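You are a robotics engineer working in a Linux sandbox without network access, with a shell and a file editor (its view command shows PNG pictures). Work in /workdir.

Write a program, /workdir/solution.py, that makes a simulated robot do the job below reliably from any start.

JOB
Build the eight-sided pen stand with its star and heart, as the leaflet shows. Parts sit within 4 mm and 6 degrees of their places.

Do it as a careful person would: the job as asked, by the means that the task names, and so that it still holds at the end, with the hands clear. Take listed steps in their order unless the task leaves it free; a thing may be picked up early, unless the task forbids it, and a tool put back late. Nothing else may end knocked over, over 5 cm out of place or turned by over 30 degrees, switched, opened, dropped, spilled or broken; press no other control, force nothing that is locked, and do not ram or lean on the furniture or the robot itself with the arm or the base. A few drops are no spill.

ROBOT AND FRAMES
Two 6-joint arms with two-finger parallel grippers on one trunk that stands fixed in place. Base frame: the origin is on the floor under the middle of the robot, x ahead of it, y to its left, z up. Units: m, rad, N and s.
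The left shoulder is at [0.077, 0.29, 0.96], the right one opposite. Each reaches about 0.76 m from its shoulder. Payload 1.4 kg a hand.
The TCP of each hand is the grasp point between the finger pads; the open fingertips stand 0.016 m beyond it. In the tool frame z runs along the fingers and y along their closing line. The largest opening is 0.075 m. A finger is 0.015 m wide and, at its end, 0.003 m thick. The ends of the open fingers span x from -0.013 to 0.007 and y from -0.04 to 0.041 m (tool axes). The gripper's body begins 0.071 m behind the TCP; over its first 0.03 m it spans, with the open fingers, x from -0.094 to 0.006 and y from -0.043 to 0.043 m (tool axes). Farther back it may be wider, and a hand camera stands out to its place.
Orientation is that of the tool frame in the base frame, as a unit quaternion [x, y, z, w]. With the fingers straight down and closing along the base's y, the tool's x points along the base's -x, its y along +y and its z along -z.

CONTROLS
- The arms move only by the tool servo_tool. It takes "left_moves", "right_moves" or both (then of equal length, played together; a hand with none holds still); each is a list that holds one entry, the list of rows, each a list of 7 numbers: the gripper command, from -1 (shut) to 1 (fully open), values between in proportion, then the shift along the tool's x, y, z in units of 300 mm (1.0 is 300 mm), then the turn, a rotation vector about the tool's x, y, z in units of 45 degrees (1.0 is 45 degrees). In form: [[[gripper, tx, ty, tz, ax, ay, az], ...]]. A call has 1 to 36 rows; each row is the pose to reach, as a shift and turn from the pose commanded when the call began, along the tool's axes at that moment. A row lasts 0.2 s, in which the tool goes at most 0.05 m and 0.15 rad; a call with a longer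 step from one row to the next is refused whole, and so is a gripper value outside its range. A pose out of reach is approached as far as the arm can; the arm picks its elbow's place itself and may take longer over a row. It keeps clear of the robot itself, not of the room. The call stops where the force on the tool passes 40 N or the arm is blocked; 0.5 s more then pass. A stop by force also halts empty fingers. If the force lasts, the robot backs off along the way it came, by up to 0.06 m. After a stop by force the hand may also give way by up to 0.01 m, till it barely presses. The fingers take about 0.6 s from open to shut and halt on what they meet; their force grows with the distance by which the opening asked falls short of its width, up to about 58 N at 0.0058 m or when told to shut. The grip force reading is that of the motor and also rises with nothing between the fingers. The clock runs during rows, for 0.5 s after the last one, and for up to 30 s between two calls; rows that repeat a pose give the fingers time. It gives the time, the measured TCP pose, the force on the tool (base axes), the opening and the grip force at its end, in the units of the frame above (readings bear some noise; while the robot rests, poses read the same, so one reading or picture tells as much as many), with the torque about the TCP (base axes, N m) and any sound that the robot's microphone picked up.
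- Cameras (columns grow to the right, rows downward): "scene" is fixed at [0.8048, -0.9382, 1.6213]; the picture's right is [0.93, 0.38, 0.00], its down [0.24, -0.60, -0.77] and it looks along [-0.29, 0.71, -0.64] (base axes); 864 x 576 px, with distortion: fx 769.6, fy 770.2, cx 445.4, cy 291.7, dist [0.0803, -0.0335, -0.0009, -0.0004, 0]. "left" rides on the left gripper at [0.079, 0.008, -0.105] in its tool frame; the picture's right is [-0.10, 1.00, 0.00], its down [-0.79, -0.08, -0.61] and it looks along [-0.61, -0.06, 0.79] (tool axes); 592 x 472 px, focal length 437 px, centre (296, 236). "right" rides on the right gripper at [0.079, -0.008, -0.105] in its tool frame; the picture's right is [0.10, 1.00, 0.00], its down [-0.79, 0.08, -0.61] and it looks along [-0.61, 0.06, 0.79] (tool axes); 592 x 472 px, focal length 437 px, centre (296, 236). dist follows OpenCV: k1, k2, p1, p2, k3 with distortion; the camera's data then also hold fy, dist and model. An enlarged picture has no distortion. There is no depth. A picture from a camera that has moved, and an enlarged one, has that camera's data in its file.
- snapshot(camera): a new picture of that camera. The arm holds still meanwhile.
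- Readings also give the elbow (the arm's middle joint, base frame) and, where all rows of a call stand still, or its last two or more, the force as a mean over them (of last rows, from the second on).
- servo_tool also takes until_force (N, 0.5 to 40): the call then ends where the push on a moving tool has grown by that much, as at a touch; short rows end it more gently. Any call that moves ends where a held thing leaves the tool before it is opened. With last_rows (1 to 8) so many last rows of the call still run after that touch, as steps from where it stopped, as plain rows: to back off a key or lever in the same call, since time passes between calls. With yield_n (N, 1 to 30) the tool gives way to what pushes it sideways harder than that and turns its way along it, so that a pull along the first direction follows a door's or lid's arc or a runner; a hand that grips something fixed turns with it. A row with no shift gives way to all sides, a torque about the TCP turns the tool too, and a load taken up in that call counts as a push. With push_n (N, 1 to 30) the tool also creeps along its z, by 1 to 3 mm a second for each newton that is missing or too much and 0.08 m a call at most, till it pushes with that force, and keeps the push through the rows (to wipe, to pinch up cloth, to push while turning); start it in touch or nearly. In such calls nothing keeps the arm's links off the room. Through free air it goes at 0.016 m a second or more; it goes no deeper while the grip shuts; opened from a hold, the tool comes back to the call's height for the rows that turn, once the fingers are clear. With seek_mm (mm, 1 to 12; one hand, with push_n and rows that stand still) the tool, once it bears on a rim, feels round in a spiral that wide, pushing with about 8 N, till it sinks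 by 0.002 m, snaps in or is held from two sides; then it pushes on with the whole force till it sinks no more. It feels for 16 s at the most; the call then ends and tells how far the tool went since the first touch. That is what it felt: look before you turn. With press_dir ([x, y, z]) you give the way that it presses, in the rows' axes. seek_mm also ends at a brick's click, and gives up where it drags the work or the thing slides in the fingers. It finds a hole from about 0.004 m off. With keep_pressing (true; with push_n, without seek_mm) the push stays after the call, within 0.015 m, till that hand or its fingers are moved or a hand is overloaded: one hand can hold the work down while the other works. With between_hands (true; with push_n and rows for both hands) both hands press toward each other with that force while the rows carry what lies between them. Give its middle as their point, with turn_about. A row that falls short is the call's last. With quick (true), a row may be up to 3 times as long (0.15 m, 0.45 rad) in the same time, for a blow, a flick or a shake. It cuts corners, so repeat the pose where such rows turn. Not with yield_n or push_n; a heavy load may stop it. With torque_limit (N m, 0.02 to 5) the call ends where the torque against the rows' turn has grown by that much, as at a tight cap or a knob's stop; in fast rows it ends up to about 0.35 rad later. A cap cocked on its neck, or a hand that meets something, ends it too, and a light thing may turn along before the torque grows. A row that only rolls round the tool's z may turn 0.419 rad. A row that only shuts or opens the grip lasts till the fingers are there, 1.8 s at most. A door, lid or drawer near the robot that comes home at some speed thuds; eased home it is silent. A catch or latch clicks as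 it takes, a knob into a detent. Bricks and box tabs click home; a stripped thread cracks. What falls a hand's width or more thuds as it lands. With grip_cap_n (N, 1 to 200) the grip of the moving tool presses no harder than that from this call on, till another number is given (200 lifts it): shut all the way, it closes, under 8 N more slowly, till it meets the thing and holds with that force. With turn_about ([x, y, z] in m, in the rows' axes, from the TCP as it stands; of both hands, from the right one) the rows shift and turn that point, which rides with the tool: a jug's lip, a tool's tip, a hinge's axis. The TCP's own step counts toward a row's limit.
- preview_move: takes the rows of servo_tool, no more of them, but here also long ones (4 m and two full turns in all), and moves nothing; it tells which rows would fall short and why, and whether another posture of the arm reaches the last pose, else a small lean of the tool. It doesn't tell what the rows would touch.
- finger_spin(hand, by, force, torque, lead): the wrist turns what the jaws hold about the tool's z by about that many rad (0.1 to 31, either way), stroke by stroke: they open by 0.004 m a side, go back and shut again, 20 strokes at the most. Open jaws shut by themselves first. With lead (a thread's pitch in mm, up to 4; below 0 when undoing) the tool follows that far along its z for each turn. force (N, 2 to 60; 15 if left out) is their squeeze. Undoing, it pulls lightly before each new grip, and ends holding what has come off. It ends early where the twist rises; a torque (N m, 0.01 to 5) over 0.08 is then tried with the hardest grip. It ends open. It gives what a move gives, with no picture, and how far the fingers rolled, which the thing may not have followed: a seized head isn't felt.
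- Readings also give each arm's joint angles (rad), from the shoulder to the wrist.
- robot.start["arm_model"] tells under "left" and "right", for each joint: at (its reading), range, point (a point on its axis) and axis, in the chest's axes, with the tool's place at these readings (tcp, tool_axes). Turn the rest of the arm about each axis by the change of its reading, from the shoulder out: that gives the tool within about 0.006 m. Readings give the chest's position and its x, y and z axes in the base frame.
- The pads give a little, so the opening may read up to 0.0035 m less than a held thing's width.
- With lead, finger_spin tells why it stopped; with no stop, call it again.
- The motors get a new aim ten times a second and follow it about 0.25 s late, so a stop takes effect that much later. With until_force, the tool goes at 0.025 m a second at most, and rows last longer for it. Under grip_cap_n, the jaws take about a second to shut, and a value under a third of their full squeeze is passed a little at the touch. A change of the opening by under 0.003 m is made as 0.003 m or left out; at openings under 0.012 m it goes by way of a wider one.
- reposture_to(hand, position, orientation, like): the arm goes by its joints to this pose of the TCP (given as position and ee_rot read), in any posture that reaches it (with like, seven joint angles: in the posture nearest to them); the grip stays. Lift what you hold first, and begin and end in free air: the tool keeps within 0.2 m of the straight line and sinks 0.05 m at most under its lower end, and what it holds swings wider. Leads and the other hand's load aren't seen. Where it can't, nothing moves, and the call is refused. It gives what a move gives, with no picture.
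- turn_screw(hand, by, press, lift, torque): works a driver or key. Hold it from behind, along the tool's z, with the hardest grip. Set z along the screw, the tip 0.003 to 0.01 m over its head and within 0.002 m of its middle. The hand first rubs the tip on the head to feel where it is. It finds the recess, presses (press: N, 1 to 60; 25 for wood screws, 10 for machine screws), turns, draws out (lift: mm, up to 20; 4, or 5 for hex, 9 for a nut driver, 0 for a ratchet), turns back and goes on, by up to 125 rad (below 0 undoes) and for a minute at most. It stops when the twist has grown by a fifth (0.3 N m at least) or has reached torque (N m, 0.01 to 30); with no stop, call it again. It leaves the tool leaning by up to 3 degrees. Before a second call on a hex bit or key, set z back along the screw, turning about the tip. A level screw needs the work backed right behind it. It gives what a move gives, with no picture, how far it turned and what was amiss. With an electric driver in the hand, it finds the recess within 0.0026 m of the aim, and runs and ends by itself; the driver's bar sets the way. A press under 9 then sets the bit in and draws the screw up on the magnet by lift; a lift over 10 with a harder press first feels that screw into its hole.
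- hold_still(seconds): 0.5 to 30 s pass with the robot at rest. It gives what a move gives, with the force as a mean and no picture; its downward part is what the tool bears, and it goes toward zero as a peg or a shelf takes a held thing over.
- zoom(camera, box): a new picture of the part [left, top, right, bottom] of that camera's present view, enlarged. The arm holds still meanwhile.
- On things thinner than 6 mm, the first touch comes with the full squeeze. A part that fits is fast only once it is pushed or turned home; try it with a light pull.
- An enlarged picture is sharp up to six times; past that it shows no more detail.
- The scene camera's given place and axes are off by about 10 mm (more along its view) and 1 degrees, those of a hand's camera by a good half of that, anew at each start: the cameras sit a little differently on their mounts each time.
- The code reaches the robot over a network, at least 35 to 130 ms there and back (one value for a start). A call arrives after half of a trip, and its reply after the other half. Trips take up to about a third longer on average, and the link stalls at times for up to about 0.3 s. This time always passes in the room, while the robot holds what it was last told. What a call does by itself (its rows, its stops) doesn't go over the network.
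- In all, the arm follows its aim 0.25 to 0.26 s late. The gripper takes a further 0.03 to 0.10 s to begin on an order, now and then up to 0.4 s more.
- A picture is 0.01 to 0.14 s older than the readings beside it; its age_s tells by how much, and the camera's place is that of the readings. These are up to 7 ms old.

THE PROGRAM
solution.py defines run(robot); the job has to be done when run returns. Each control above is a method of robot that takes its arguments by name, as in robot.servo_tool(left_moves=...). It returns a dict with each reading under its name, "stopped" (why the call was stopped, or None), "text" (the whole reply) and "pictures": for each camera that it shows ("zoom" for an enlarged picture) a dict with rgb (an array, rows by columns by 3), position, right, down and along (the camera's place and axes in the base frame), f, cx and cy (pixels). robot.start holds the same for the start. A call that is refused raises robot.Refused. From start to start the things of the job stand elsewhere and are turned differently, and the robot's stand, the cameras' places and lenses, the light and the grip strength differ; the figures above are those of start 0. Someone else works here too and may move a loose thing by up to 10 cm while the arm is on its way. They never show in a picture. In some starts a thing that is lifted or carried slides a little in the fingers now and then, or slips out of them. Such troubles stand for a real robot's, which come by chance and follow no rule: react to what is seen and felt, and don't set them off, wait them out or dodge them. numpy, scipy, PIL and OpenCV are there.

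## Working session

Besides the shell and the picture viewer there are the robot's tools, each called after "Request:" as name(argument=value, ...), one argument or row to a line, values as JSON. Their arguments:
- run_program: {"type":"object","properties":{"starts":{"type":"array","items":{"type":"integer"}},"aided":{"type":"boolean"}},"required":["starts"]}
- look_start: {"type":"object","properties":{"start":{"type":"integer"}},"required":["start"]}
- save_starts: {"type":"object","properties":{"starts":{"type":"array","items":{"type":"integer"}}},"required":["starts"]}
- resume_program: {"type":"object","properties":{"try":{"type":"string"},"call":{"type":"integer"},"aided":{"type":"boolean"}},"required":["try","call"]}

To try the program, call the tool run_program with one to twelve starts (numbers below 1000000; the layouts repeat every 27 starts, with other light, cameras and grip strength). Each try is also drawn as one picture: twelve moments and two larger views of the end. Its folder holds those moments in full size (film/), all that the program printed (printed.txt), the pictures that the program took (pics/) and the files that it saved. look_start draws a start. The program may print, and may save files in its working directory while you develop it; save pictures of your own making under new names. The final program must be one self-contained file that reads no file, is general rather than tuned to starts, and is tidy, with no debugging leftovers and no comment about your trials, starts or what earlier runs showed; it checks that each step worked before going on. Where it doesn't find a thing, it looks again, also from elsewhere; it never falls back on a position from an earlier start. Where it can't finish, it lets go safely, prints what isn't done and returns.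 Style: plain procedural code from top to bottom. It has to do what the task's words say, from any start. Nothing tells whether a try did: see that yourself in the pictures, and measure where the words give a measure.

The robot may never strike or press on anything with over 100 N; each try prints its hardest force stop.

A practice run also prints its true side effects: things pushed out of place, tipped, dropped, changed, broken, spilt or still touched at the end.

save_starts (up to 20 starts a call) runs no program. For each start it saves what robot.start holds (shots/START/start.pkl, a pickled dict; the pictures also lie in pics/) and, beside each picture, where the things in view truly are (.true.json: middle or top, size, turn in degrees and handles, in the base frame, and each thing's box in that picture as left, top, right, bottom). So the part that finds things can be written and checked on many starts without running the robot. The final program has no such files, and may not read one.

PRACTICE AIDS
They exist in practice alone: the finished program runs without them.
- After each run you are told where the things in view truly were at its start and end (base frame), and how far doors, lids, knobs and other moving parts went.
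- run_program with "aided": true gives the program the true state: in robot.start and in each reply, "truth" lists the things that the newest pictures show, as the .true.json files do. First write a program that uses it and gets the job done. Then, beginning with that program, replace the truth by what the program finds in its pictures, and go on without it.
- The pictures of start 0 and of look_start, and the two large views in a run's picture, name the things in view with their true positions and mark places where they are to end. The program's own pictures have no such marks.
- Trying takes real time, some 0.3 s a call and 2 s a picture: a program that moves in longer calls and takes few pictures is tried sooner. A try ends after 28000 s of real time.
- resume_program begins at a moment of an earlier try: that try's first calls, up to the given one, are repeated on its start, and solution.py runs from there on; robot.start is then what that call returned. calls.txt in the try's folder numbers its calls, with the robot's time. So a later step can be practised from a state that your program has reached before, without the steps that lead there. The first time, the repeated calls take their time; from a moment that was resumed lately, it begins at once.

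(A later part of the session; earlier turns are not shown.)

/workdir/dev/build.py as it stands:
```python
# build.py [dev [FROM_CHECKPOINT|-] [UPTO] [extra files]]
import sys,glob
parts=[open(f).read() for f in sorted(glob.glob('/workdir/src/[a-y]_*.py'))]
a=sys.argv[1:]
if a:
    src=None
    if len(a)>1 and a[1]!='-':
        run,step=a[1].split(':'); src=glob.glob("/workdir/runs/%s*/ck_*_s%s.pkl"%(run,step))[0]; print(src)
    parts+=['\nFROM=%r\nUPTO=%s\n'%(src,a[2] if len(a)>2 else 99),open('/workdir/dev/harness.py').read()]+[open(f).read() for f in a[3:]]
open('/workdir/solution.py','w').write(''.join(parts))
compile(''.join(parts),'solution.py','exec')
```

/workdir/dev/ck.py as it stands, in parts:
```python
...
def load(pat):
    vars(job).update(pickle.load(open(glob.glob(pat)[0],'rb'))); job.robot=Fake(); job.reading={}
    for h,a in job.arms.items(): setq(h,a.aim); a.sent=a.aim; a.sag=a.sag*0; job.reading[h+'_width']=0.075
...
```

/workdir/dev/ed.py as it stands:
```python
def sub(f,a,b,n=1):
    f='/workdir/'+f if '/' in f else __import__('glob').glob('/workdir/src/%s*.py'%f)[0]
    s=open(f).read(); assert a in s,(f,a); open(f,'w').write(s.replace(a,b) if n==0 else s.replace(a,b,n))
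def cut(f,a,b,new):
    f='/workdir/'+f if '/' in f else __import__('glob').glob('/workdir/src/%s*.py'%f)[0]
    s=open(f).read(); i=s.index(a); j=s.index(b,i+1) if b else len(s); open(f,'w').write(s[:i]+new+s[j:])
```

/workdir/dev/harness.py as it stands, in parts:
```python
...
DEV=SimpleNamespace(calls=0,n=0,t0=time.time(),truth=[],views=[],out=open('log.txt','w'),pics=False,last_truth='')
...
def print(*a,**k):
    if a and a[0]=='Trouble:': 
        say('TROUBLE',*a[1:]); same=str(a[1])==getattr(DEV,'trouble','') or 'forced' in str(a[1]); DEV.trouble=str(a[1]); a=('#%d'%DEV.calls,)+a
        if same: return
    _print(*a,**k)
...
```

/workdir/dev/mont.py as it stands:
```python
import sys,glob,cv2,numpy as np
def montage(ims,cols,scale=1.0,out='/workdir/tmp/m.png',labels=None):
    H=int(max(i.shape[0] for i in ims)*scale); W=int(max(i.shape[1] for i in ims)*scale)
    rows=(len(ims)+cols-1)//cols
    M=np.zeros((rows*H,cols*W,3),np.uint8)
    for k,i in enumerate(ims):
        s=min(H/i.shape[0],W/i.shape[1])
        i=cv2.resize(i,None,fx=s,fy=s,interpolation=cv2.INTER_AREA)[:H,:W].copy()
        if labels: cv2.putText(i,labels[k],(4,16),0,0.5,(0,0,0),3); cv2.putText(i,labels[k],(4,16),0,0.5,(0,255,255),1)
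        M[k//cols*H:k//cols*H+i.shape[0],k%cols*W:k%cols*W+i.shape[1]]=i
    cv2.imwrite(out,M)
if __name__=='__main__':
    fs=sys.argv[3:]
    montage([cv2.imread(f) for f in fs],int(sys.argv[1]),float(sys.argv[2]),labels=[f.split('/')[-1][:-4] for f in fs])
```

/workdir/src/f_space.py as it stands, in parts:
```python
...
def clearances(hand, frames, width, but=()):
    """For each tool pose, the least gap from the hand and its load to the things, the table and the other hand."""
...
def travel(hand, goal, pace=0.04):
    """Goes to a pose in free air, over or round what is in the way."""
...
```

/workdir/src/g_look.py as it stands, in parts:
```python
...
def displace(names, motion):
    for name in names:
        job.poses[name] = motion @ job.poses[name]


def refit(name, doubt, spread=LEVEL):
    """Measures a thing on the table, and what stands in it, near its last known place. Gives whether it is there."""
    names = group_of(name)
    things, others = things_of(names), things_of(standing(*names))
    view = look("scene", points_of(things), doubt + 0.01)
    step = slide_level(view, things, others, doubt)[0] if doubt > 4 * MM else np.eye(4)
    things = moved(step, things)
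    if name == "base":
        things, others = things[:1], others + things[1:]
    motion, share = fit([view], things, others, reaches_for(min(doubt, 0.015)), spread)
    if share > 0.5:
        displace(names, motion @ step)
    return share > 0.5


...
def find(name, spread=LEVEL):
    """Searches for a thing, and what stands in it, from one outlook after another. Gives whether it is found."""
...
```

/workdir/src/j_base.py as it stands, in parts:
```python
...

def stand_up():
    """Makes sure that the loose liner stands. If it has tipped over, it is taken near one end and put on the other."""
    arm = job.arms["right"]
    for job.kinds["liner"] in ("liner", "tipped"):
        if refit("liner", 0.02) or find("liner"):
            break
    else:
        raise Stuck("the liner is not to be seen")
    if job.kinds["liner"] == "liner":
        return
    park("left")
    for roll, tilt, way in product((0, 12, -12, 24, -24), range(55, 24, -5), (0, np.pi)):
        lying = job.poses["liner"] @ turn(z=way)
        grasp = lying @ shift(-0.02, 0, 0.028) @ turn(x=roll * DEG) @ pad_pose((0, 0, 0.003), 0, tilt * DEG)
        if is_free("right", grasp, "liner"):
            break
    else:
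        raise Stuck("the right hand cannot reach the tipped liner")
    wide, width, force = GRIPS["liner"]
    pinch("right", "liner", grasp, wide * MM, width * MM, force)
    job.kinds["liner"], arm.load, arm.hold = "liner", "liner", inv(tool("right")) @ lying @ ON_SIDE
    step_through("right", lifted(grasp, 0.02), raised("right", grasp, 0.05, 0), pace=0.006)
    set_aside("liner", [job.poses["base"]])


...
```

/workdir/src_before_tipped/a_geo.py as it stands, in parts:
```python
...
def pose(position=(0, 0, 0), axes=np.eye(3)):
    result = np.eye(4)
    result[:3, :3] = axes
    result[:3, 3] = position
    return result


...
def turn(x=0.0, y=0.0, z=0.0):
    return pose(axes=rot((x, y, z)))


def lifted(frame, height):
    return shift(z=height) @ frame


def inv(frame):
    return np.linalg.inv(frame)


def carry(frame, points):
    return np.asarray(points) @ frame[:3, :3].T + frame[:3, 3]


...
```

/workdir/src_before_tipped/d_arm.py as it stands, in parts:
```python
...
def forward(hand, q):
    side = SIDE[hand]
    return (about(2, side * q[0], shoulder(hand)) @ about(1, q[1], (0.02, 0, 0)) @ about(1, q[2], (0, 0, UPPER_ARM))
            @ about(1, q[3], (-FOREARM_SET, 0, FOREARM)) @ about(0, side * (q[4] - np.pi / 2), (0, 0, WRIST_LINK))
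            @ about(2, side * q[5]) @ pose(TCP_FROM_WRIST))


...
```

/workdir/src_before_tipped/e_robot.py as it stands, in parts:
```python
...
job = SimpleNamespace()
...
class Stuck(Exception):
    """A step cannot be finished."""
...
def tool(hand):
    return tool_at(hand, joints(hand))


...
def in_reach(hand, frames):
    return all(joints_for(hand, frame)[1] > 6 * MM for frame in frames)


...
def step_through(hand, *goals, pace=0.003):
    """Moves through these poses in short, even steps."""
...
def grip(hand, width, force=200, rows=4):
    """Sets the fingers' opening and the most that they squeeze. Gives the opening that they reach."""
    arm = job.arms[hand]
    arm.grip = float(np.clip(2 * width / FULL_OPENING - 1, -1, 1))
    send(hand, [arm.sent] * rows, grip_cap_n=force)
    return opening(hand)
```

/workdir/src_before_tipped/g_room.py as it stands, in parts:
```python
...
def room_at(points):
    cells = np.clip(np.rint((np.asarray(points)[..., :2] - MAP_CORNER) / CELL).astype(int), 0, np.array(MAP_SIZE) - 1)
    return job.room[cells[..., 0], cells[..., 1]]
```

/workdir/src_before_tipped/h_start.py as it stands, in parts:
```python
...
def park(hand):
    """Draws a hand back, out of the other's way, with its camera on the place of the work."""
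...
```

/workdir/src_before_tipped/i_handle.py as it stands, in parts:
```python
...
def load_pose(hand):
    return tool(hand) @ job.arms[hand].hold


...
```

```bash
cd /workdir && cut -c1-150 runs/044_start111/log.txt | sed -n 4,40p
```

```text
#55   refit liner True 0.99 (0.0 -0.0 -0.0 | 0.0 -0.0 4.0)
#56   refit liner True 0.99 (-0.0 0.0 -0.0 | 0.0 -0.0 -1.5)
#60   refit liner True 0.99 (0.1 0.0 -0.0 | -0.0 0.0 3.0)
#62   pinch liner  tilt 50 off 0 width 0.0552 (3.0 -1.0 1.5 | 0.2 0.2 0.2)
#64 STOP stopped in row 8 (right hand): the held thing left the tool; the commanded pose is now the measured one
#64 TROUBLE the right arm was stopped: stopped in row 8 (right hand): the held thing left the tool; the commanded pose is now the measured one
#64 REGROUP
#69   refit liner False 0.15 (-0.0 0.0 0.0 | -0.0 -0.0 -0.0)
#71   refit liner False 0.33 (0.0 0.0 0.0 | -0.0 -0.0 -0.0)
#72   refit liner False 0.31 (-0.0 0.0 0.0 | -0.0 -0.0 -0.0)
#73   refit liner False 0.34 (0.0 0.0 0.0 | -0.0 -0.0 -0.0)
#75   refit liner False 0.32 (0.0 -0.0 0.0 | -0.0 -0.0 -0.0)
#76   refit liner False 0.35 (-0.0 -0.0 0.0 | -0.0 -0.0 -0.0)
#77   refit liner False 0.35 (0.0 0.0 0.0 | -0.0 -0.0 -0.0)
#79   refit liner False 0.35 (-0.0 0.0 0.0 | -0.0 -0.0 -0.0)
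#80   refit liner False 0.33 (0.0 0.0 0.0 | -0.0 -0.0 -0.0)
#81   refit liner False 0.34 (0.0 0.0 0.0 | -0.0 -0.0 -0.0)
#84   refit liner False 0.34 (0.0 0.0 0.0 | -0.0 -0.0 -0.0)
#85   refit liner False 0.33 (0.0 0.0 0.0 | -0.0 -0.0 -0.0)
#86   refit liner False 0.32 (0.0 0.0 0.0 | -0.0 -0.0 -0.0)
#86   find liner False
#87   refit liner False 0.11 (-0.0 0.0 0.0 | -0.0 -0.0 -0.0)
#89   refit liner True 0.90 (-0.3 -1.1 -0.0 | -0.0 -0.0 -5.9)
#89   find liner True
#95   refit liner True 0.89 (-0.2 -0.2 -0.0 | 0.0 -0.0 0.1)
#97   pinch liner  tilt 50 off -46 width 0.0558 (0.9 0.3 1.3 | -0.1 -0.4 -0.1)
#98 ASIDE liner
#106   refit liner True 1.00 (0.9 2.1 -0.0 | 0.0 0.0 2.8)
#107   refit base True 0.81 (0.0 -0.0 0.0 | -0.0 0.0 0.0)
#108   refit liner True 1.00 (-0.0 0.0 -0.0 | 0.0 0.0 4.1)
#109   refit liner True 1.00 (0.0 -0.0 -0.0 | 0.0 0.0 -5.7)
#113   refit liner True 1.00 (-0.2 0.1 -0.0 | -0.0 -0.0 2.6)
#115   pinch liner  tilt 45 off 0 width 0.0558 (2.3 -0.9 1.1 | 0.1 0.1 0.1)
#119   measure  [75.3 88.8 97.3] change (1.0 -0.5 -1.8 | 0.6 -0.1 0.0) err [-0.5 -0.5 -0.8] at (1.0 -1.7 39.1 | 0.4 -0.3 0.1)
#123   measure  [73.3 88.6 96.6] change (-0.9 0.1 0.3 | 0.3 0.0 0.0) err [-0.5  0.  -1.1] at (0.7 -2.4 19.8 | -0.0 -0.2 0.2)
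#123     offset [ 0.7 -2.4 19.8] F [-1.1 -2.  -0.1]
#124     offset [ 0.2 -0.   5.7] F [0.2 0.2 0.9]
```

View /workdir/runs/044_start111/film.png

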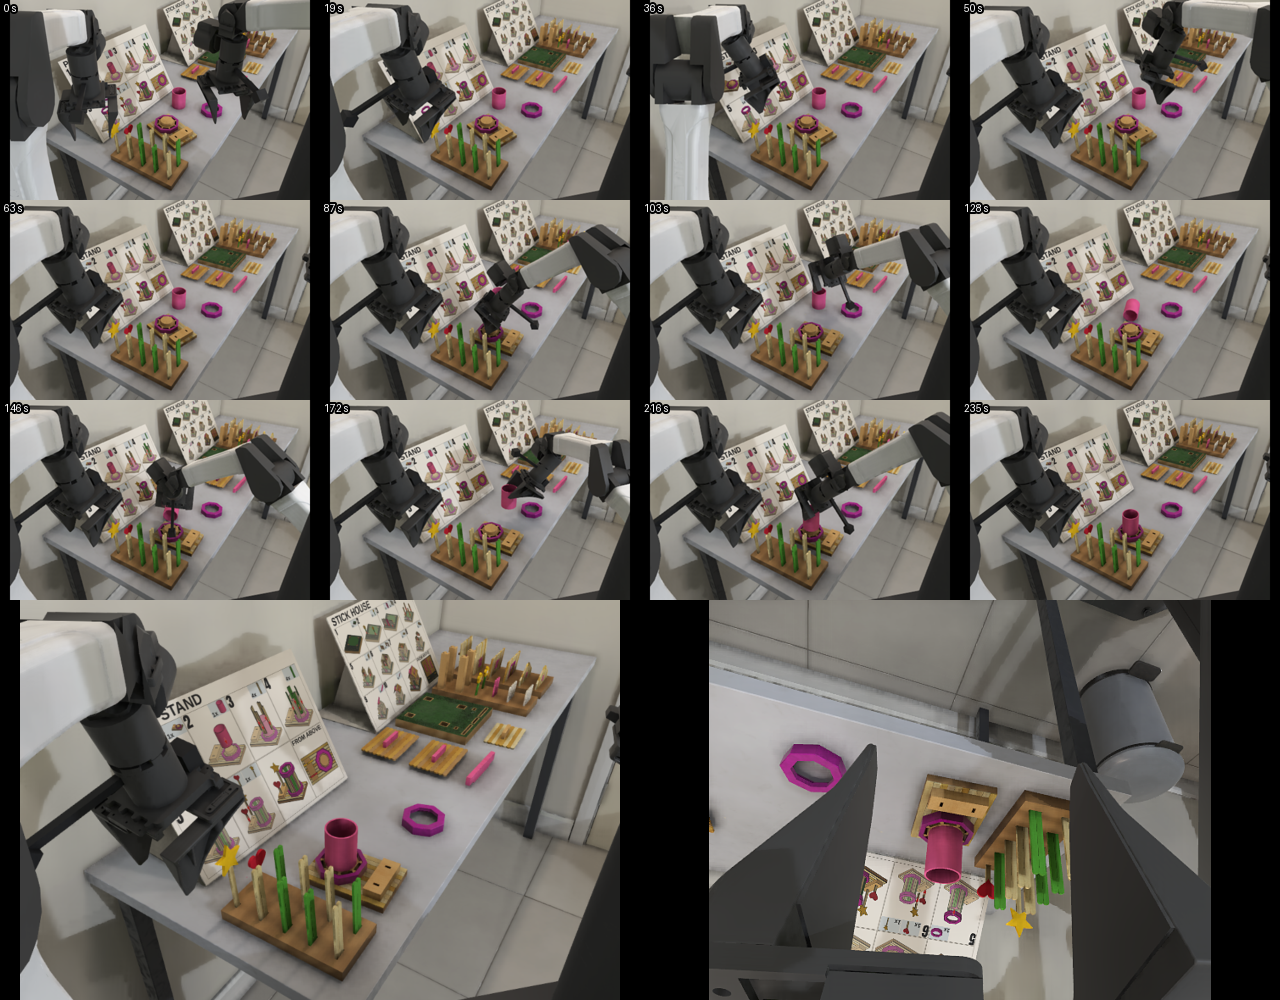

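```bash
cd /workdir && for k in liner rim base holder; do echo -n "$k: "; grep -h "refit $k True" runs/04[03]_*/log.txt runs/033_*/log.txt | awk '{print $5}' | sort -n | head -8 | tr '\n' ' '; echo; done; cat tmp/force_drop.py; cat tmp/drops.py
```

```text
liner: 0.88 0.89 0.89 0.91 0.91 0.93 0.93 0.93 
rim: 0.81 0.90 0.91 0.91 0.91 0.91 0.92 0.92 
base: 0.54 0.71 0.71 0.73 0.78 0.79 0.79 0.80 
holder: 0.62 0.63 0.64 0.64 0.64 0.65 0.67 0.68 

DEV.drops=None
_play=play
def play(hand,path):
    f=sys._getframe(1)
    if DEV.drops is None:
        DEV.rng=np.random.default_rng(int(abs(job.robot.start['left_position'][0])*1e4)+int(abs(job.robot.start['right_position'][1])*1e4))
        DEV.drops=set(DROPS_ or DEV.rng.choice([3,4,5,6,7,8,9,10,12,13],4,replace=False).tolist()); shout('DROPS',sorted(DEV.drops))
    if job.arms[hand].load and DEV.step in DEV.drops and f.f_code.co_name=='travel' and f.f_back.f_code.co_name in('insert','lower_onto'):
        DEV.drops.discard(DEV.step); k=int(len(path)*DEV.rng.uniform(0.85,1))+1; _play(hand,path[:k])
        say('DROP',job.arms[hand].load,k,len(path),pstr(inv(job.poses['base'])@load_pose(hand))); grip(hand,opening(hand)+0.017); grip(hand,0); raise Stuck('forced drop')
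    _play(hand,path)
_attempt=attempt
def attempt(step,arguments):
    if _attempt(step,arguments): return True
    if step not in(fit_stave,fit_ornament): return False
    lost=[n for n in job.holds if n not in job.fitted and n not in RADIUS]; _attempt(finish,()); look('scene')
    seen=len([t for t in DEV.truth if t['name'] in NAMES.values() and t['centre'][2]>0.7]); gone=len([n for n in job.poses if job.poses[n][0,3]>1.5])
    shout('NOT RECOVERED',DEV.step,'on table',seen+gone)
    if seen+gone>=12 or not lost: return False
    for n in lost: job.fitted.add(n); job.stands_in.pop(n,None); job.poses[n]=shift(2,2,0)
    return True
DROPS_=[]
```

```bash
cd /workdir && cat > tmp/e.py <<'E'
exec(open('dev/ed.py').read())
sub('g_look','''    if share > 0.5:
        displace(names, motion @ step)
    return share > 0.5
''','''    there = share > (0.7 if job.kinds[name] == "liner" else 0.5)
    if there:
        displace(names, motion @ step)
    return there
''')
cut('j_','def stand_up():','    park("left")\n    for roll','''def lies_as(kind):
    """Whether the liner is found as this kind of thing: upright, or tipped."""
    job.kinds["liner"] = kind
    return refit("liner", 0.02) or find("liner")


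def stand_up():
    """Makes sure that the loose liner stands. If it has tipped over, it is taken near one end and put on the other."""
    arm = job.arms["right"]
    if lies_as("liner"):
        return
    if not lies_as("tipped"):
        raise Stuck("the liner is not to be seen")
''')
E
python3 tmp/e.py && cat > tmp/tipdrop.py <<'E'

DEV.tipped=False
_pick=pick
def pick(hand,names,spot):
    _pick(hand,names,spot)
    if names==['liner'] and not DEV.tipped:
        DEV.tipped=True; rng=np.random.default_rng(int(abs(job.robot.start['left_position'][0])*1e4))
        L=load_pose(hand); c=pose(carry(L,(0,0,0.036)))
        for k in range(200):
            a=rng.uniform(0,2*np.pi); G=lifted(c@turn(0.7*np.cos(a),0.7*np.sin(a))@inv(c)@tool(hand),-0.012)
            if in_reach(hand,[G]) and clearances(hand,[G],0.075)[0]>0.005: break
        step_through(hand,G,pace=0.01); grip(hand,0.075); job.arms[hand].load=None; raise Stuck('forced drop')
E
python3 dev/build.py dev - 3 tmp/tipdrop.py
```

```text
(no output)
```

Request:
run_program(
  starts=[166,167,168,169,170,171],
  aided=true,
)

```text
start 166: the program ran to its end; ended at 203 s after 101 calls; force stops 0; side effects: none; picture: runs/045_start166/film.png
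truly, at the start (base frame, m): pen stand base middle [0.642, -0.039, 0.76], turned -132.0 degrees; card liner middle [0.778, -0.102, 0.776], turned -32.0 degrees; eight-sided rim middle [0.672, -0.201, 0.749], turned -4.0 degrees; card star middle [0.539, 0.214, 0.814], turned -45.0 degrees; card heart middle [0.58, 0.171, 0.784], turned -45.0 degrees; plain stave middle [0.408, 0.077, 0.803], turned -45.0 degrees; green stave middle [0.44, 0.11, 0.803], turned -45.0 degrees; plain stave middle [0.479, 0.072, 0.803], turned -45.0 degrees; green stave middle [0.447, 0.04, 0.803], turned -45.0 degrees; plain stave middle [0.511, 0.105, 0.803], turned -45.0 degrees; green stave middle [0.473, 0.143, 0.803], turned -45.0 degrees; plain stave middle [0.505, 0.176, 0.803], turned -45.0 degrees; green stave middle [0.543, 0.138, 0.803], turned -45.0 degrees; stave holder middle [0.49, 0.122, 0.75], turned -45.0 degrees
truly, at the end (base frame, m): pen stand base middle [0.592, -0.008, 0.76], turned 157.0 degrees; card liner middle [0.568, 0.002, 0.806], turned -20.0 degrees; eight-sided rim middle [0.683, -0.211, 0.749], turned -14.0 degrees; card star middle [0.539, 0.214, 0.814], turned -45.0 degrees; card heart middle [0.58, 0.171, 0.784], turned -45.0 degrees; plain stave middle [0.408, 0.077, 0.803], turned -45.0 degrees; green stave middle [0.44, 0.11, 0.803], turned -45.0 degrees; plain stave middle [0.479, 0.072, 0.803], turned -45.0 degrees; green stave middle [0.447, 0.04, 0.803], turned -45.0 degrees; plain stave middle [0.511, 0.105, 0.803], turned -45.0 degrees; green stave middle [0.473, 0.143, 0.803], turned -45.0 degrees; plain stave middle [0.505, 0.176, 0.803], turned -45.0 degrees; green stave middle [0.543, 0.138, 0.803], turned -45.0 degrees; stave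 holder middle [0.49, 0.122, 0.75], turned -45.0 degrees
#75 STOP stopped in row 23 (right hand): the arm was blocked (hand on something outside); the commanded pose is now the measured one
#75 Trouble: the right arm was stopped: stopped in row 23 (right hand): the arm was blocked (hand on something outside); the commanded pose is now the measured one
#101 FINAL 1 parts; off: []
#101 end 173s

start 167: the program ran to its end; ended at 255 s after 130 calls; force stops 0; side effects: none; picture: runs/045_start167/film.png
truly, at the start (base frame, m): pen stand base middle [0.626, -0.047, 0.76], turned -36.0 degrees; card liner middle [0.659, -0.221, 0.776], turned 112.0 degrees; eight-sided rim middle [0.532, -0.141, 0.749], turned -144.0 degrees; card star middle [0.505, 0.106, 0.814], turned -46.0 degrees; card heart middle [0.546, 0.062, 0.784], turned -46.0 degrees; plain stave middle [0.372, -0.028, 0.803], turned -46.0 degrees; green stave middle [0.405, 0.004, 0.803], turned -46.0 degrees; plain stave middle [0.443, -0.034, 0.803], turned -46.0 degrees; green stave middle [0.41, -0.066, 0.803], turned -46.0 degrees; plain stave middle [0.476, -0.002, 0.803], turned -46.0 degrees; green stave middle [0.438, 0.037, 0.803], turned -46.0 degrees; plain stave middle [0.471, 0.069, 0.803], turned -46.0 degrees; green stave middle [0.509, 0.03, 0.803], turned -46.0 degrees; stave holder middle [0.455, 0.015, 0.75], turned -46.0 degrees
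truly, at the end (base frame, m): pen stand base middle [0.515, -0.113, 0.76], turned 50.0 degrees; card liner middle [0.532, -0.093, 0.806], turned 112.0 degrees; eight-sided rim middle [0.565, -0.266, 0.749], turned 179.0 degrees; card star middle [0.505, 0.107, 0.814], turned -46.0 degrees; card heart middle [0.545, 0.062, 0.784], turned -46.0 degrees; plain stave middle [0.371, -0.027, 0.803], turned -46.0 degrees; green stave middle [0.404, 0.005, 0.803], turned -46.0 degrees; plain stave middle [0.442, -0.034, 0.803], turned -46.0 degrees; green stave middle [0.409, -0.066, 0.803], turned -46.0 degrees; plain stave middle [0.475, -0.002, 0.803], turned -46.0 degrees; green stave middle [0.437, 0.037, 0.803], turned -46.0 degrees; plain stave middle [0.47, 0.069, 0.803], turned -46.0 degrees; green stave middle [0.508, 0.03, 0.803], turned -46.0 degrees; stave holder middle [0.454, 0.016, 0.75], turned -46.0 degrees
#130 FINAL 1 parts; off: []
#130 end 212s

start 168: the program ran to its end; ended at 215 s after 117 calls; force stops 0; side effects: none; picture: runs/045_start168/film.png
truly, at the start (base frame, m): pen stand base middle [0.562, -0.216, 0.76], turned 131.0 degrees; card liner middle [0.61, -0.093, 0.776], turned -158.0 degrees; eight-sided rim middle [0.743, -0.221, 0.749], turned 50.0 degrees; card star middle [0.515, 0.139, 0.814], turned -47.0 degrees; card heart middle [0.555, 0.094, 0.784], turned -47.0 degrees; plain stave middle [0.38, 0.007, 0.803], turned -47.0 degrees; green stave middle [0.413, 0.038, 0.803], turned -47.0 degrees; plain stave middle [0.45, -0.001, 0.803], turned -47.0 degrees; green stave middle [0.417, -0.033, 0.803], turned -47.0 degrees; plain stave middle [0.484, 0.031, 0.803], turned -47.0 degrees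; green stave middle [0.447, 0.07, 0.803], turned -47.0 degrees; plain stave middle [0.48, 0.101, 0.803], turned -47.0 degrees; green stave middle [0.517, 0.062, 0.803], turned -47.0 degrees; stave holder middle [0.463, 0.048, 0.75], turned -47.0 degrees
truly, at the end (base frame, m): pen stand base middle [0.554, -0.096, 0.76], turned 137.0 degrees; card liner middle [0.536, -0.079, 0.806], turned -165.0 degrees; eight-sided rim middle [0.743, -0.221, 0.749], turned 50.0 degrees; card star middle [0.515, 0.139, 0.814], turned -47.0 degrees; card heart middle [0.555, 0.094, 0.784], turned -47.0 degrees; plain stave middle [0.38, 0.007, 0.803], turned -47.0 degrees; green stave middle [0.413, 0.038, 0.803], turned -47.0 degrees; plain stave middle [0.45, -0.001, 0.803], turned -47.0 degrees; green stave middle [0.417, -0.033, 0.803], turned -47.0 degrees; plain stave middle [0.484, 0.031, 0.803], turned -47.0 degrees; green stave middle [0.447, 0.07, 0.803], turned -47.0 degrees; plain stave middle [0.48, 0.101, 0.803], turned -47.0 degrees; green stave middle [0.517, 0.062, 0.803], turned -47.0 degrees; stave holder middle [0.463, 0.048, 0.75], turned -47.0 degrees; pen stand leaflet middle [0.734, 0.111, 0.873], turned -45.0 degrees
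#49 Trouble: the liner is not where it was
#117 FINAL 1 parts; off: []
#117 end 183s

start 169: the program ran to its end; ended at 201 s after 102 calls; force stops 0; side effects: none; picture: runs/045_start169/film.png
truly, at the start (base frame, m): pen stand base middle [0.517, -0.01, 0.76], turned -145.0 degrees; card liner middle [0.762, -0.132, 0.776], turned 11.0 degrees; eight-sided rim middle [0.626, -0.208, 0.749], turned 92.0 degrees; card star middle [0.456, 0.212, 0.814], turned -40.0 degrees; card heart middle [0.501, 0.173, 0.784], turned -40.0 degrees; plain stave middle [0.338, 0.065, 0.803], turned -40.0 degrees; green stave middle [0.367, 0.1, 0.803], turned -40.0 degrees; plain stave middle [0.408, 0.066, 0.803], turned -40.0 degrees; green stave middle [0.379, 0.03, 0.803], turned -40.0 degrees; plain stave middle [0.438, 0.101, 0.803], turned -40.0 degrees; green stave middle [0.396, 0.136, 0.803], turned -40.0 degrees; plain stave middle [0.425, 0.171, 0.803], turned -40.0 degrees; green stave middle [0.467, 0.137, 0.803], turned -40.0 degrees; stave holder middle [0.415, 0.116, 0.75], turned -40.0 degrees
truly, at the end (base frame, m): pen stand base middle [0.521, -0.006, 0.76], turned 148.0 degrees; card liner middle [0.499, 0.008, 0.806], turned 26.0 degrees; eight-sided rim middle [0.627, -0.208, 0.749], turned 92.0 degrees; card star middle [0.456, 0.212, 0.814], turned -40.0 degrees; card heart middle [0.501, 0.173, 0.784], turned -40.0 degrees; plain stave middle [0.338, 0.065, 0.803], turned -40.0 degrees; green stave middle [0.367, 0.1, 0.803], turned -40.0 degrees; plain stave middle [0.408, 0.066, 0.803], turned -40.0 degrees; green stave middle [0.379, 0.03, 0.803], turned -40.0 degrees; plain stave middle [0.438, 0.101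, 0.803], turned -40.0 degrees; green stave middle [0.396, 0.136, 0.803], turned -40.0 degrees; plain stave middle [0.425, 0.171, 0.803], turned -40.0 degrees; green stave middle [0.467, 0.137, 0.803], turned -40.0 degrees; stave holder middle [0.415, 0.116, 0.75], turned -40.0 degrees
#102 FINAL 1 parts; off: []
#102 end 178s

start 170: the program ran to its end; ended at 189 s after 99 calls; force stops 0; side effects: none; picture: runs/045_start170/film.png
truly, at the start (base frame, m): pen stand base middle [0.579, -0.061, 0.76], turned 48.0 degrees; card liner middle [0.737, -0.282, 0.776], turned -29.0 degrees; eight-sided rim middle [0.697, -0.127, 0.749], turned -52.0 degrees; card star middle [0.455, 0.109, 0.814], turned -44.0 degrees; card heart middle [0.497, 0.067, 0.784], turned -44.0 degrees; plain stave middle [0.326, -0.029, 0.803], turned -44.0 degrees; green stave middle [0.358, 0.004, 0.803], turned -44.0 degrees; plain stave middle [0.397, -0.033, 0.803], turned -44.0 degrees; green stave middle [0.365, -0.067, 0.803], turned -44.0 degrees; plain stave middle [0.429, 0.0, 0.803], turned -44.0 degrees; green stave middle [0.39, 0.037, 0.803], turned -44.0 degrees; plain stave middle [0.422, 0.071, 0.803], turned -44.0 degrees; green stave middle [0.461, 0.033, 0.803], turned -44.0 degrees; stave holder middle [0.408, 0.017, 0.75], turned -44.0 degrees
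truly, at the end (base frame, m): pen stand base middle [0.489, -0.097, 0.76], turned 45.0 degrees; card liner middle [0.509, -0.079, 0.806], turned -10.0 degrees; eight-sided rim middle [0.697, -0.127, 0.749], turned -52.0 degrees; card star middle [0.455, 0.109, 0.814], turned -44.0 degrees; card heart middle [0.497, 0.067, 0.784], turned -44.0 degrees; plain stave middle [0.326, -0.029, 0.803], turned -44.0 degrees; green stave middle [0.358, 0.004, 0.803], turned -44.0 degrees; plain stave middle [0.397, -0.033, 0.803], turned -44.0 degrees; green stave middle [0.365, -0.067, 0.803], turned -44.0 degrees; plain stave middle [0.429, 0.0, 0.803], turned -44.0 degrees; green stave middle [0.39, 0.037, 0.803], turned -44.0 degrees; plain stave middle [0.422, 0.071, 0.803], turned -44.0 degrees; green stave middle [0.461, 0.033, 0.803], turned -44.0 degrees; stave holder middle [0.408, 0.017, 0.75], turned -44.0 degrees
#99 FINAL 1 parts; off: []
#99 end 171s

start 171: the program ran to its end; ended at 214 s after 116 calls; force stops 0; side effects: none; picture: runs/045_start171/film.png
truly, at the start (base frame, m): pen stand base middle [0.637, 0.027, 0.76], turned 40.0 degrees; card liner middle [0.511, -0.076, 0.776], turned 21.0 degrees; eight-sided rim middle [0.734, -0.084, 0.749], turned 47.0 degrees; card star middle [0.525, 0.209, 0.814], turned -37.0 degrees; card heart middle [0.571, 0.172, 0.784], turned -37.0 degrees; plain stave middle [0.414, 0.056, 0.803], turned -37.0 degrees; green stave middle [0.441, 0.093, 0.803], turned -37.0 degrees; plain stave middle [0.484, 0.061, 0.803], turned -37.0 degrees; green stave middle [0.457, 0.024, 0.803], turned -37.0 degrees; plain stave middle [0.512, 0.097, 0.803], turned -37.0 degrees; green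 stave middle [0.469, 0.13, 0.803], turned -37.0 degrees; plain stave middle [0.496, 0.167, 0.803], turned -37.0 degrees; green stave middle [0.54, 0.134, 0.803], turned -37.0 degrees; stave holder middle [0.489, 0.112, 0.75], turned -37.0 degrees
truly, at the end (base frame, m): pen stand base middle [0.565, -0.013, 0.76], turned 60.0 degrees; card liner middle [0.579, 0.01, 0.806], turned 15.0 degrees; eight-sided rim middle [0.734, -0.084, 0.749], turned 47.0 degrees; card star middle [0.525, 0.209, 0.814], turned -37.0 degrees; card heart middle [0.571, 0.172, 0.784], turned -37.0 degrees; plain stave middle [0.414, 0.056, 0.803], turned -37.0 degrees; green stave middle [0.441, 0.093, 0.803], turned -37.0 degrees; plain stave middle [0.484, 0.061, 0.803], turned -37.0 degrees; green stave middle [0.457, 0.024, 0.803], turned -37.0 degrees; plain stave middle [0.512, 0.097, 0.803], turned -37.0 degrees; green stave middle [0.469, 0.13, 0.803], turned -37.0 degrees; plain stave middle [0.496, 0.167, 0.803], turned -37.0 degrees; green stave middle [0.54, 0.134, 0.803], turned -37.0 degrees; stave holder middle [0.489, 0.112, 0.75], turned -37.0 degrees
#116 FINAL 1 parts; off: []
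#116 end 182s
```

```bash
cd /workdir && grep -c "find liner False" runs/045_*/log.txt | cut -c10- | tr '\n' ' '; echo; awk -F'[# ]' '$2>=36 && $2<=88' runs/045_start166/log.txt | cut -c1-150; python3 - <<'E'
exec(open('dev/lib.py').read())
for e in pickle.load(open('runs/045_start166/log.pkl','rb')):
    if 66<=e['n']<=78: print(e['n'],e['by'][-4:],len(e['path']),forward(e['hand'],e['path'][-1])[:3,3],forward(e['hand'],e['q'])[:3,3],e['F'])
E
```

```text
start166/log.txt:0 start167/log.txt:0 start168/log.txt:0 start169/log.txt:0 start170/log.txt:0 start171/log.txt:0 
#36   refit liner True 1.00 (0.2 0.1 -0.0 | 0.0 -0.0 -7.9)
#37   refit base True 0.92 (-0.0 0.0 -0.0 | 0.0 -0.0 0.0)
#38   refit liner True 1.00 (-0.1 -0.1 -0.0 | 0.0 -0.0 -2.6)
#39   refit rim True 1.00 (-0.0 -0.0 -0.0 | -0.0 0.0 0.0)
#39 SLIDE base 22
#43   refit base True 0.86 (-0.0 -0.0 -0.0 | 0.0 -0.0 0.0)
#45   pinch base  tilt 40 off 45 width 0.0466 (0.6 0.9 0.4 | -0.0 0.0 -0.1)
#48   slid (-0.0 0.0 0.0 | -0.0 0.0 0.0)
#50   refit base True 0.96 (-5.6 1.0 -0.0 | 0.0 0.0 9.1)
#51   refit liner True 1.00 (0.4 -0.2 -0.0 | 0.0 0.0 -9.3)
#52   refit rim True 0.99 (-0.0 0.0 -0.0 | -0.0 0.0 0.0)
#52 SLIDE base 5
#56   refit base True 0.96 (0.0 -0.0 -0.0 | 0.0 -0.0 0.0)
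#58   pinch base  tilt 35 off 0 width 0.047 (1.8 0.1 2.3 | -0.2 0.0 0.3)
#61   slid (0.0 0.0 0.0 | 0.0 -0.0 -0.0)
#63   refit base True 0.97 (-4.3 1.3 -0.0 | 0.0 -0.0 4.1)
#63 TRUTH 
#63 ===== 2 the liner is on 113s
#64   refit liner True 1.00 (-0.1 0.2 -0.0 | 0.0 0.0 -2.6)
#65   refit base True 0.97 (0.0 0.0 -0.0 | 0.0 0.0 0.0)
#66   refit liner True 1.00 (-0.2 -0.1 -0.0 | 0.0 0.0 -9.4)
#67   refit liner True 1.00 (0.2 -0.1 -0.0 | -0.0 0.0 -3.7)
#71   refit liner True 0.98 (-0.3 -0.1 -0.0 | 0.0 0.0 -1.6)
#73   pinch liner  tilt 70 off 0 width 0.0556 (-0.3 -1.5 0.2 | 0.1 -0.1 -0.0)
#75 STOP stopped in row 23 (right hand): the arm was blocked (hand on something outside); the commanded pose is now the measured one
#75 TROUBLE the right arm was stopped: stopped in row 23 (right hand): the arm was blocked (hand on something outside); the commanded pose is now the 
#75 REGROUP
#78   refit base True 0.98 (0.0 -0.0 -0.0 | 0.0 0.0 0.0)
#81   measure  [94.8 82.1 92.6] change (3.7 0.8 -0.9 | 0.1 -0.2 0.1) err [-0.7  0.1 -0.6] at (1.2 -5.2 31.3 | -1.4 1.4 -0.9)
#85   measure  [94.5 84.2 88.9] change (-0.3 0.2 -0.7 | 0.0 -0.0 0.0) err [-0.4 -0.2 -0.8] at (-2.1 -3.5 13.1 | -0.7 1.0 0.1)
#85     offset [-2.1 -3.5 13.1] F [-0.7  0.1 -1.3]
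68 ['pick', 'g', 'pinch', 'grip'] 4 [ 0.2772 -0.3958  1.0038] [ 0.2809 -0.3977  1.0041] [1.1 0.6 0.9]
69 ['g', 'pinch', 'travel', 'play'] 25 [ 0.739  -0.1062  0.8611] [ 0.7386 -0.1104  0.8681] [-3.  -0.5  0.8]
70 ['pick', 'g', 'pinch', 'settle'] 24 [ 0.7662 -0.1003  0.8455] [ 0.7656 -0.0993  0.8459] [-1.8 -0.7 -0.2]
72 ['g', 'pinch', 'step_through', 'play'] 7 [ 0.7692 -0.1043  0.8159] [ 0.7669 -0.1014  0.8199] [-6.2 -1.9  2.1]
73 ['pick', 'g', 'pinch', 'grip'] 8 [ 0.7692 -0.1043  0.8159] [ 0.7673 -0.1016  0.8202] [-4.5 -1.5  1.8]
74 ['pick', 'pick', 'step_through', 'play'] 8 [ 0.7661 -0.1052  0.8643] [ 0.7624 -0.1031  0.8433] [ 1.7  0.  -2.8]
75 ['fit_ring', 'pick', 'step_through', 'play'] 23 [ 0.7373 -0.098   0.8212] [ 0.7392 -0.089   0.8949] [ 0.   0.4 -0.5]
76 ['g', 'regroup', 'step_through', 'play'] 10 [ 0.7389 -0.0891  0.9478] [ 0.7398 -0.0888  0.927 ] [ 5.1  2.4 -2.9]
77 ['regroup', 'park', 'travel', 'play'] 34 [ 0.2775 -0.3962  1.004 ] [ 0.2869 -0.4     1.0063] [ 2.9 -0.3  1.3]
```

```bash
cd /workdir && cat > tmp/tipdrop.py <<'E'

DEV.tipped=False
_pick=pick
def pick(hand,names,spot):
    _pick(hand,names,spot)
    if names==['liner'] and not DEV.tipped:
        DEV.tipped=True; rng=np.random.default_rng(int(abs(job.robot.start['left_position'][0])*1e4))
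        L=load_pose(hand); c=pose(carry(L,(0,0,0.036)))
        for k in range(2000):
            a=rng.uniform(0,2*np.pi); G=pose(np.r_[rng.normal(0,0.02+k*1e-4,2),-0.015])@c@turn(1.0*np.cos(a),1.0*np.sin(a))@inv(c)@tool(hand)
            if in_reach(hand,[G]) and clearances(hand,[G],0.075)[0]>0.015 and room_at(G[:3,3])>0.04: break
        travel(hand,G); grip(hand,0.075); job.arms[hand].load=None; raise Stuck('forced drop')
E
python3 dev/build.py dev - 3 tmp/tipdrop.py
```

```text
(no output)
```

Request:
run_program(
  starts=[172,173,174,175,176],
  aided=true,
)

```text
start 172: the program ran to its end; ended at 269 s after 149 calls; force stops 0; side effects: none; picture: runs/046_start172/film.png
truly, at the start (base frame, m): pen stand base middle [0.603, 0.008, 0.76], turned 174.0 degrees; card liner middle [0.493, -0.129, 0.776], turned -15.0 degrees; eight-sided rim middle [0.661, -0.198, 0.749], turned 102.0 degrees; card star middle [0.515, 0.225, 0.814], turned -45.0 degrees; card heart middle [0.556, 0.181, 0.784], turned -45.0 degrees; plain stave middle [0.384, 0.089, 0.803], turned -45.0 degrees; green stave middle [0.416, 0.121, 0.803], turned -45.0 degrees; plain stave middle [0.454, 0.083, 0.803], turned -45.0 degrees; green stave middle [0.422, 0.051, 0.803], turned -45.0 degrees; plain stave middle [0.487, 0.116, 0.803], turned -45.0 degrees; green stave middle [0.449, 0.154, 0.803], turned -45.0 degrees; plain stave middle [0.481, 0.186, 0.803], turned -45.0 degrees; green stave middle [0.519, 0.148, 0.803], turned -45.0 degrees; stave holder middle [0.466, 0.133, 0.75], turned -45.0 degrees; pen stand leaflet middle [0.734, 0.182, 0.873], turned -45.0 degrees
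truly, at the end (base frame, m): 
#114 Trouble: the liner is not where it was
#149 FINAL 1 parts; off: ['cali r1 a-164 z30 t180']
#149 end 191s

start 173: the program ran to its end; ended at 202 s after 114 calls; force stops 0; side effects: none; picture: runs/046_start173/film.png
truly, at the start (base frame, m): pen stand base middle [0.605, -0.089, 0.76], turned -48.0 degrees; card liner middle [0.557, -0.192, 0.776], turned -28.0 degrees; eight-sided rim middle [0.685, -0.311, 0.749], turned 63.0 degrees; card star middle [0.5, 0.095, 0.814], turned -43.0 degrees; card heart middle [0.542, 0.053, 0.784], turned -43.0 degrees; plain stave middle [0.373, -0.046, 0.803], turned -43.0 degrees; green stave middle [0.405, -0.012, 0.803], turned -43.0 degrees; plain stave middle [0.444, -0.049, 0.803], turned -43.0 degrees; green stave middle [0.413, -0.083, 0.803], turned -43.0 degrees; plain stave middle [0.475, -0.015, 0.803], turned -43.0 degrees; green stave middle [0.436, 0.022, 0.803], turned -43.0 degrees; plain stave middle [0.467, 0.055, 0.803], turned -43.0 degrees; green stave middle [0.507, 0.019, 0.803], turned -43.0 degrees; stave holder middle [0.454, 0.001, 0.75], turned -43.0 degrees
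truly, at the end (base frame, m): pen stand base middle [0.52, -0.124, 0.76], turned 43.0 degrees; card liner middle [0.54, -0.106, 0.806], turned -27.0 degrees; eight-sided rim middle [0.685, -0.311, 0.749], turned 63.0 degrees; card star middle [0.5, 0.095, 0.814], turned -43.0 degrees; card heart middle [0.542, 0.053, 0.784], turned -43.0 degrees; plain stave middle [0.373, -0.046, 0.803], turned -43.0 degrees; green stave middle [0.405, -0.012, 0.803], turned -43.0 degrees; plain stave middle [0.444, -0.049, 0.803], turned -43.0 degrees; green stave middle [0.413, -0.082, 0.803], turned -43.0 degrees; plain stave middle [0.475, -0.015, 0.803], turned -43.0 degrees; green stave middle [0.436, 0.022, 0.803], turned -43.0 degrees; plain stave middle [0.467, 0.055, 0.803], turned -43.0 degrees; green stave middle [0.507, 0.019, 0.803], turned -43.0 degrees; stave holder middle [0.454, 0.001, 0.75], turned -43.0 degrees
#114 FINAL 1 parts; off: []
#114 end 167s

start 174: the program ran to its end; ended at 237 s after 131 calls; force stops 0; side effects: none; picture: runs/046_start174/film.png
truly, at the start (base frame, m): pen stand base middle [0.467, -0.109, 0.76], turned -135.0 degrees; card liner middle [0.583, -0.016, 0.776], turned 145.0 degrees; eight-sided rim middle [0.723, -0.273, 0.749], turned -109.0 degrees; card star middle [0.45, 0.111, 0.814], turned -42.0 degrees; card heart middle [0.493, 0.069, 0.784], turned -42.0 degrees; plain stave middle [0.325, -0.032, 0.803], turned -42.0 degrees; green stave middle [0.356, 0.003, 0.803], turned -42.0 degrees; plain stave middle [0.396, -0.033, 0.803], turned -42.0 degrees; green stave middle [0.365, -0.068, 0.803], turned -42.0 degrees; plain stave middle [0.427, 0.001, 0.803], turned -42.0 degrees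; green stave middle [0.387, 0.037, 0.803], turned -42.0 degrees; plain stave middle [0.418, 0.071, 0.803], turned -42.0 degrees; green stave middle [0.458, 0.035, 0.803], turned -42.0 degrees; stave holder middle [0.405, 0.017, 0.75], turned -42.0 degrees
truly, at the end (base frame, m): pen stand base middle [0.535, -0.075, 0.76], turned 144.0 degrees; card liner middle [0.514, -0.059, 0.806], turned 142.0 degrees; eight-sided rim middle [0.723, -0.273, 0.749], turned -109.0 degrees; card star middle [0.45, 0.111, 0.814], turned -42.0 degrees; card heart middle [0.493, 0.069, 0.784], turned -42.0 degrees; plain stave middle [0.325, -0.032, 0.803], turned -42.0 degrees; green stave middle [0.356, 0.003, 0.803], turned -42.0 degrees; plain stave middle [0.396, -0.033, 0.803], turned -42.0 degrees; green stave middle [0.365, -0.068, 0.803], turned -42.0 degrees; plain stave middle [0.427, 0.001, 0.803], turned -42.0 degrees; green stave middle [0.387, 0.037, 0.803], turned -42.0 degrees; plain stave middle [0.418, 0.071, 0.803], turned -42.0 degrees; green stave middle [0.458, 0.035, 0.803], turned -42.0 degrees; stave holder middle [0.405, 0.017, 0.75], turned -42.0 degrees
#131 FINAL 1 parts; off: []
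#131 end 172s

start 175: the program ran to its end; ended at 265 s after 150 calls; force stops 0; side effects: none; picture: runs/046_start175/film.png
truly, at the start (base frame, m): pen stand base middle [0.579, -0.052, 0.76], turned -151.0 degrees; card liner middle [0.43, -0.108, 0.776], turned 67.0 degrees; eight-sided rim middle [0.675, -0.249, 0.749], turned 118.0 degrees; card star middle [0.448, 0.126, 0.814], turned -41.0 degrees; card heart middle [0.492, 0.085, 0.784], turned -41.0 degrees; plain stave middle [0.326, -0.018, 0.803], turned -41.0 degrees; green stave middle [0.357, 0.016, 0.803], turned -41.0 degrees; plain stave middle [0.397, -0.019, 0.803], turned -41.0 degrees; green stave middle [0.367, -0.054, 0.803], turned -41.0 degrees; plain stave middle [0.427, 0.015, 0.803], turned -41.0 degrees; green stave middle [0.387, 0.051, 0.803], turned -41.0 degrees; plain stave middle [0.417, 0.086, 0.803], turned -41.0 degrees; green stave middle [0.458, 0.05, 0.803], turned -41.0 degrees; stave holder middle [0.405, 0.031, 0.75], turned -41.0 degrees; pen stand leaflet middle [0.717, 0.109, 0.873], turned -46.0 degrees
truly, at the end (base frame, m): 
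#150 FINAL 1 parts; off: ['cali r1 a-141 z30 t180']
#150 end 212s

start 176: the program ran to its end; ended at 168 s after 95 calls; force stops 0; side effects: none; picture: runs/046_start176/film.png
truly, at the start (base frame, m): pen stand base middle [0.595, -0.086, 0.76], turned 99.0 degrees; card liner middle [0.55, -0.28, 0.776], turned 51.0 degrees; eight-sided rim middle [0.689, -0.273, 0.749], turned 88.0 degrees; card star middle [0.485, 0.162, 0.814], turned -36.0 degrees; card heart middle [0.533, 0.125, 0.784], turned -36.0 degrees; plain stave middle [0.376, 0.008, 0.803], turned -36.0 degrees; green stave middle [0.403, 0.046, 0.803], turned -36.0 degrees; plain stave middle [0.447, 0.014, 0.803], turned -36.0 degrees; green stave middle [0.42, -0.024, 0.803], turned -36.0 degrees; plain stave middle [0.474, 0.051, 0.803], turned -36.0 degrees; green stave middle [0.431, 0.083, 0.803], turned -36.0 degrees; plain stave middle [0.458, 0.12, 0.803], turned -36.0 degrees; green stave middle [0.501, 0.088, 0.803], turned -36.0 degrees; stave holder middle [0.451, 0.064, 0.75], turned -36.0 degrees
truly, at the end (base frame, m): pen stand base middle [0.533, -0.067, 0.76], turned 56.0 degrees; card liner middle [0.548, -0.045, 0.806], turned 86.0 degrees; eight-sided rim middle [0.689, -0.273, 0.749], turned 88.0 degrees; card star middle [0.485, 0.162, 0.814], turned -36.0 degrees; card heart middle [0.533, 0.125, 0.784], turned -36.0 degrees; plain stave middle [0.376, 0.008, 0.803], turned -36.0 degrees; green stave middle [0.403, 0.046, 0.803], turned -36.0 degrees; plain stave middle [0.447, 0.014, 0.803], turned -36.0 degrees; green stave middle [0.42, -0.024, 0.803], turned -36.0 degrees; plain stave middle [0.474, 0.051, 0.803], turned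 -36.0 degrees; green stave middle [0.431, 0.083, 0.803], turned -36.0 degrees; plain stave middle [0.458, 0.12, 0.803], turned -36.0 degrees; green stave middle [0.501, 0.088, 0.803], turned -36.0 degrees; stave holder middle [0.451, 0.064, 0.75], turned -36.0 degrees
#95 FINAL 1 parts; off: []
#95 end 133s
```

```bash
cd /workdir && grep -c "find liner False" runs/046_*/log.txt | cut -c10- | tr '\n' ' '; echo; awk -F'[# ]' '$2>=96 && $2<=122' runs/046_start172/log.txt | cut -c1-130; grep -h "refit liner False" runs/046*/log.txt | awk '{print $5}' | sort -n | tail -3 | tr '\n' ' '
```

```text
start172/log.txt:1 start173/log.txt:0 start174/log.txt:0 start175/log.txt:1 start176/log.txt:0 
#96   refit liner True 0.68 (0.3 0.3 -0.0 | 0.0 0.0 0.3)
#98   pinch liner  tilt 55 off 48 width 0.0556 (-0.4 -0.6 1.9 | 0.0 -0.3 -0.6)
#99 ASIDE liner
#106   refit liner True 0.99 (-2.3 0.8 -0.0 | 0.0 -0.0 2.3)
#107   refit base True 0.98 (-0.0 0.0 0.0 | 0.0 -0.0 0.0)
#108   refit liner True 1.00 (-0.0 -0.1 -0.0 | -0.0 -0.0 2.9)
#109   refit liner True 1.00 (-0.2 -0.0 -0.0 | 0.0 -0.0 -1.6)
#114   refit liner False 0.00 (0.0 0.0 0.0 | 0.0 0.0 0.0)
#114   pinch liner STUCK tilt 45 off 0 width 0.0745 (-17.1 -0.4 -17.1 | -0.1 0.1 -0.0)
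#114 TROUBLE the liner is not where it was
#114 REGROUP
#117   refit liner False 0.00 (0.0 0.0 0.0 | 0.0 0.0 0.0)
#119   refit liner True 1.00 (-1.2 0.8 -0.0 | -0.0 -0.0 2.6)
#119   find liner True
#120   refit base True 0.99 (-0.0 -0.0 0.0 | 0.0 -0.0 -0.0)
#121   refit liner True 1.00 (-0.0 -0.0 -0.0 | -0.0 -0.0 -5.7)
#122   refit liner True 1.00 (-0.1 -0.1 -0.0 | 0.0 -0.0 -3.5)
0.16 0.16 0.18 
```

```bash
cd /workdir && for f in runs/04[03]_*/log.txt; do grep TRUTH $f | tail -3 | grep -o "cast [^,]*\|cahe [^,]*" | sed 's/ z14//; s/cast //; s/cahe/H/' | tr '\n' '|' | awk -F'|' '{printf "%s>%s %s; ", $1,$(NF-2),$(NF-1)}'; done; echo; grep -h "confirm star" runs/043_*/log.txt | cut -c1-110 | tail -12
```

```text
r82 a163 t0>r81 a162 t0 H r81 a-163 t0; r81 a165 t3>r81 a165 t3 H r81 a-162 t0; r83 a162 t1>r82 a161 t3 H r81 a-162 t0; r82 a163 t0>r82 a163 t0 H r82 a-163 t0; r80 a164 t3>r80 a164 t3 H r81 a-163 t0; r81 a163 t0>r82 a162 t0 H r80 a-163 t0; r81 a163 t0>r82 a163 t0 H r81 a-163 t0; r81 a163 t0>r81 a163 t0 H r81 a-163 t0; r82 a163 t0>r82 a163 t0 H r82 a-162 t2; r82 a163 t0>r82 a163 t0 H r82 a-163 t0; r82 a163 t0>r82 a163 t0 H r82 a-163 t0; r82 a161 t3>r82 a161 t3 H r81 a-163 t0; r81 a164 t2>r81 a165 t3 H r82 a-163 t0; r81 a162 t0>r81 a162 t0 H r81 a-162 t1; r81 a163 t0>r81 a163 t0 H r81 a-162 t2; r81 a163 t0>r81 a163 t0 H r81 a-162 t2; r83 a161 t3>r82 a161 t3 H r81 a-162 t0; r80 a165 t3>r80 a165 t3 H r81 a-163 t0; r81 a163 t0>r81 a163 t0 H r82 a-163 t0; r82 a163 t0>r82 a163 t0 H r81 a-162 t0; r83 a163 z13 t2>r81 a162 t0 H r81 a-163 t0; r80 a163 t1>r80 a163 t1 H r81 a-164 t1; r80 a165 t3>r80 a165 t3 H r81 a-163 t0; r81 a164 t2>r81 a165 t3 H r81 a-162 t0; 
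#484   confirm star [94.9 93.2 93. ] (0.1 -0.1 -0.4 | 0.2 -4.0 0.0) err [-0.   0.5 -1.9]
#504   confirm star [95.4 92.  91.8] (0.3 -0.4 -1.4 | -1.1 0.0 -0.3) err [ 0.7  0.5 -2.8]
#508   confirm star [95.8 93.2 91.5] (-0.3 0.3 -0.2 | 0.2 0.1 -0.3) err [ 0.1 -0.4 -0.6]
#528   confirm star [97.1 96.8 89.8] (0.1 0.2 -0.9 | 0.5 -1.4 -0.0) err [-0.  -0.1 -2.3]
#532   confirm star [96.4 97.  97.6] (0.2 0.3 -0.4 | 0.8 -1.5 -0.2) err [-0.1 -0.5 -1.9]
#515   confirm star [94.1 94.8 85. ] (0.1 -0.2 -0.4 | 1.3 0.2 -0.2) err [-0.7 -0.7 -1.8]
#519   confirm star [94.1 96.2 95.3] (-0.4 0.1 -0.3 | 1.1 0.5 -0.2) err [-0.9 -0.2 -1.7]
#488   confirm star [92.7 96.2 89.4] (0.4 0.3 -0.6 | -2.7 0.1 0.1) err [ 0.7  0.2 -1. ]
#496   confirm star [92.6 97.1 85. ] (0.0 -0.4 -0.4 | 2.2 0.3 -0.1) err [ 0.  -0.3 -0.9]
#505   confirm star [92.7 96.9 93.8] (0.1 -0.6 -0.1 | 2.4 0.3 -0.1) err [ 0.  -0.7 -0.6]
#489   confirm star [96.3 92.5 86.5] (-0.6 -0.0 -1.0 | 1.1 0.5 -0.2) err [-0.3  0.3 -1.4]
#493   confirm star [96.8 92.6 93.6] (0.4 -0.3 0.0 | 1.5 -0.3 -0.4) err [-0.2 -0.4 -0.4]
```

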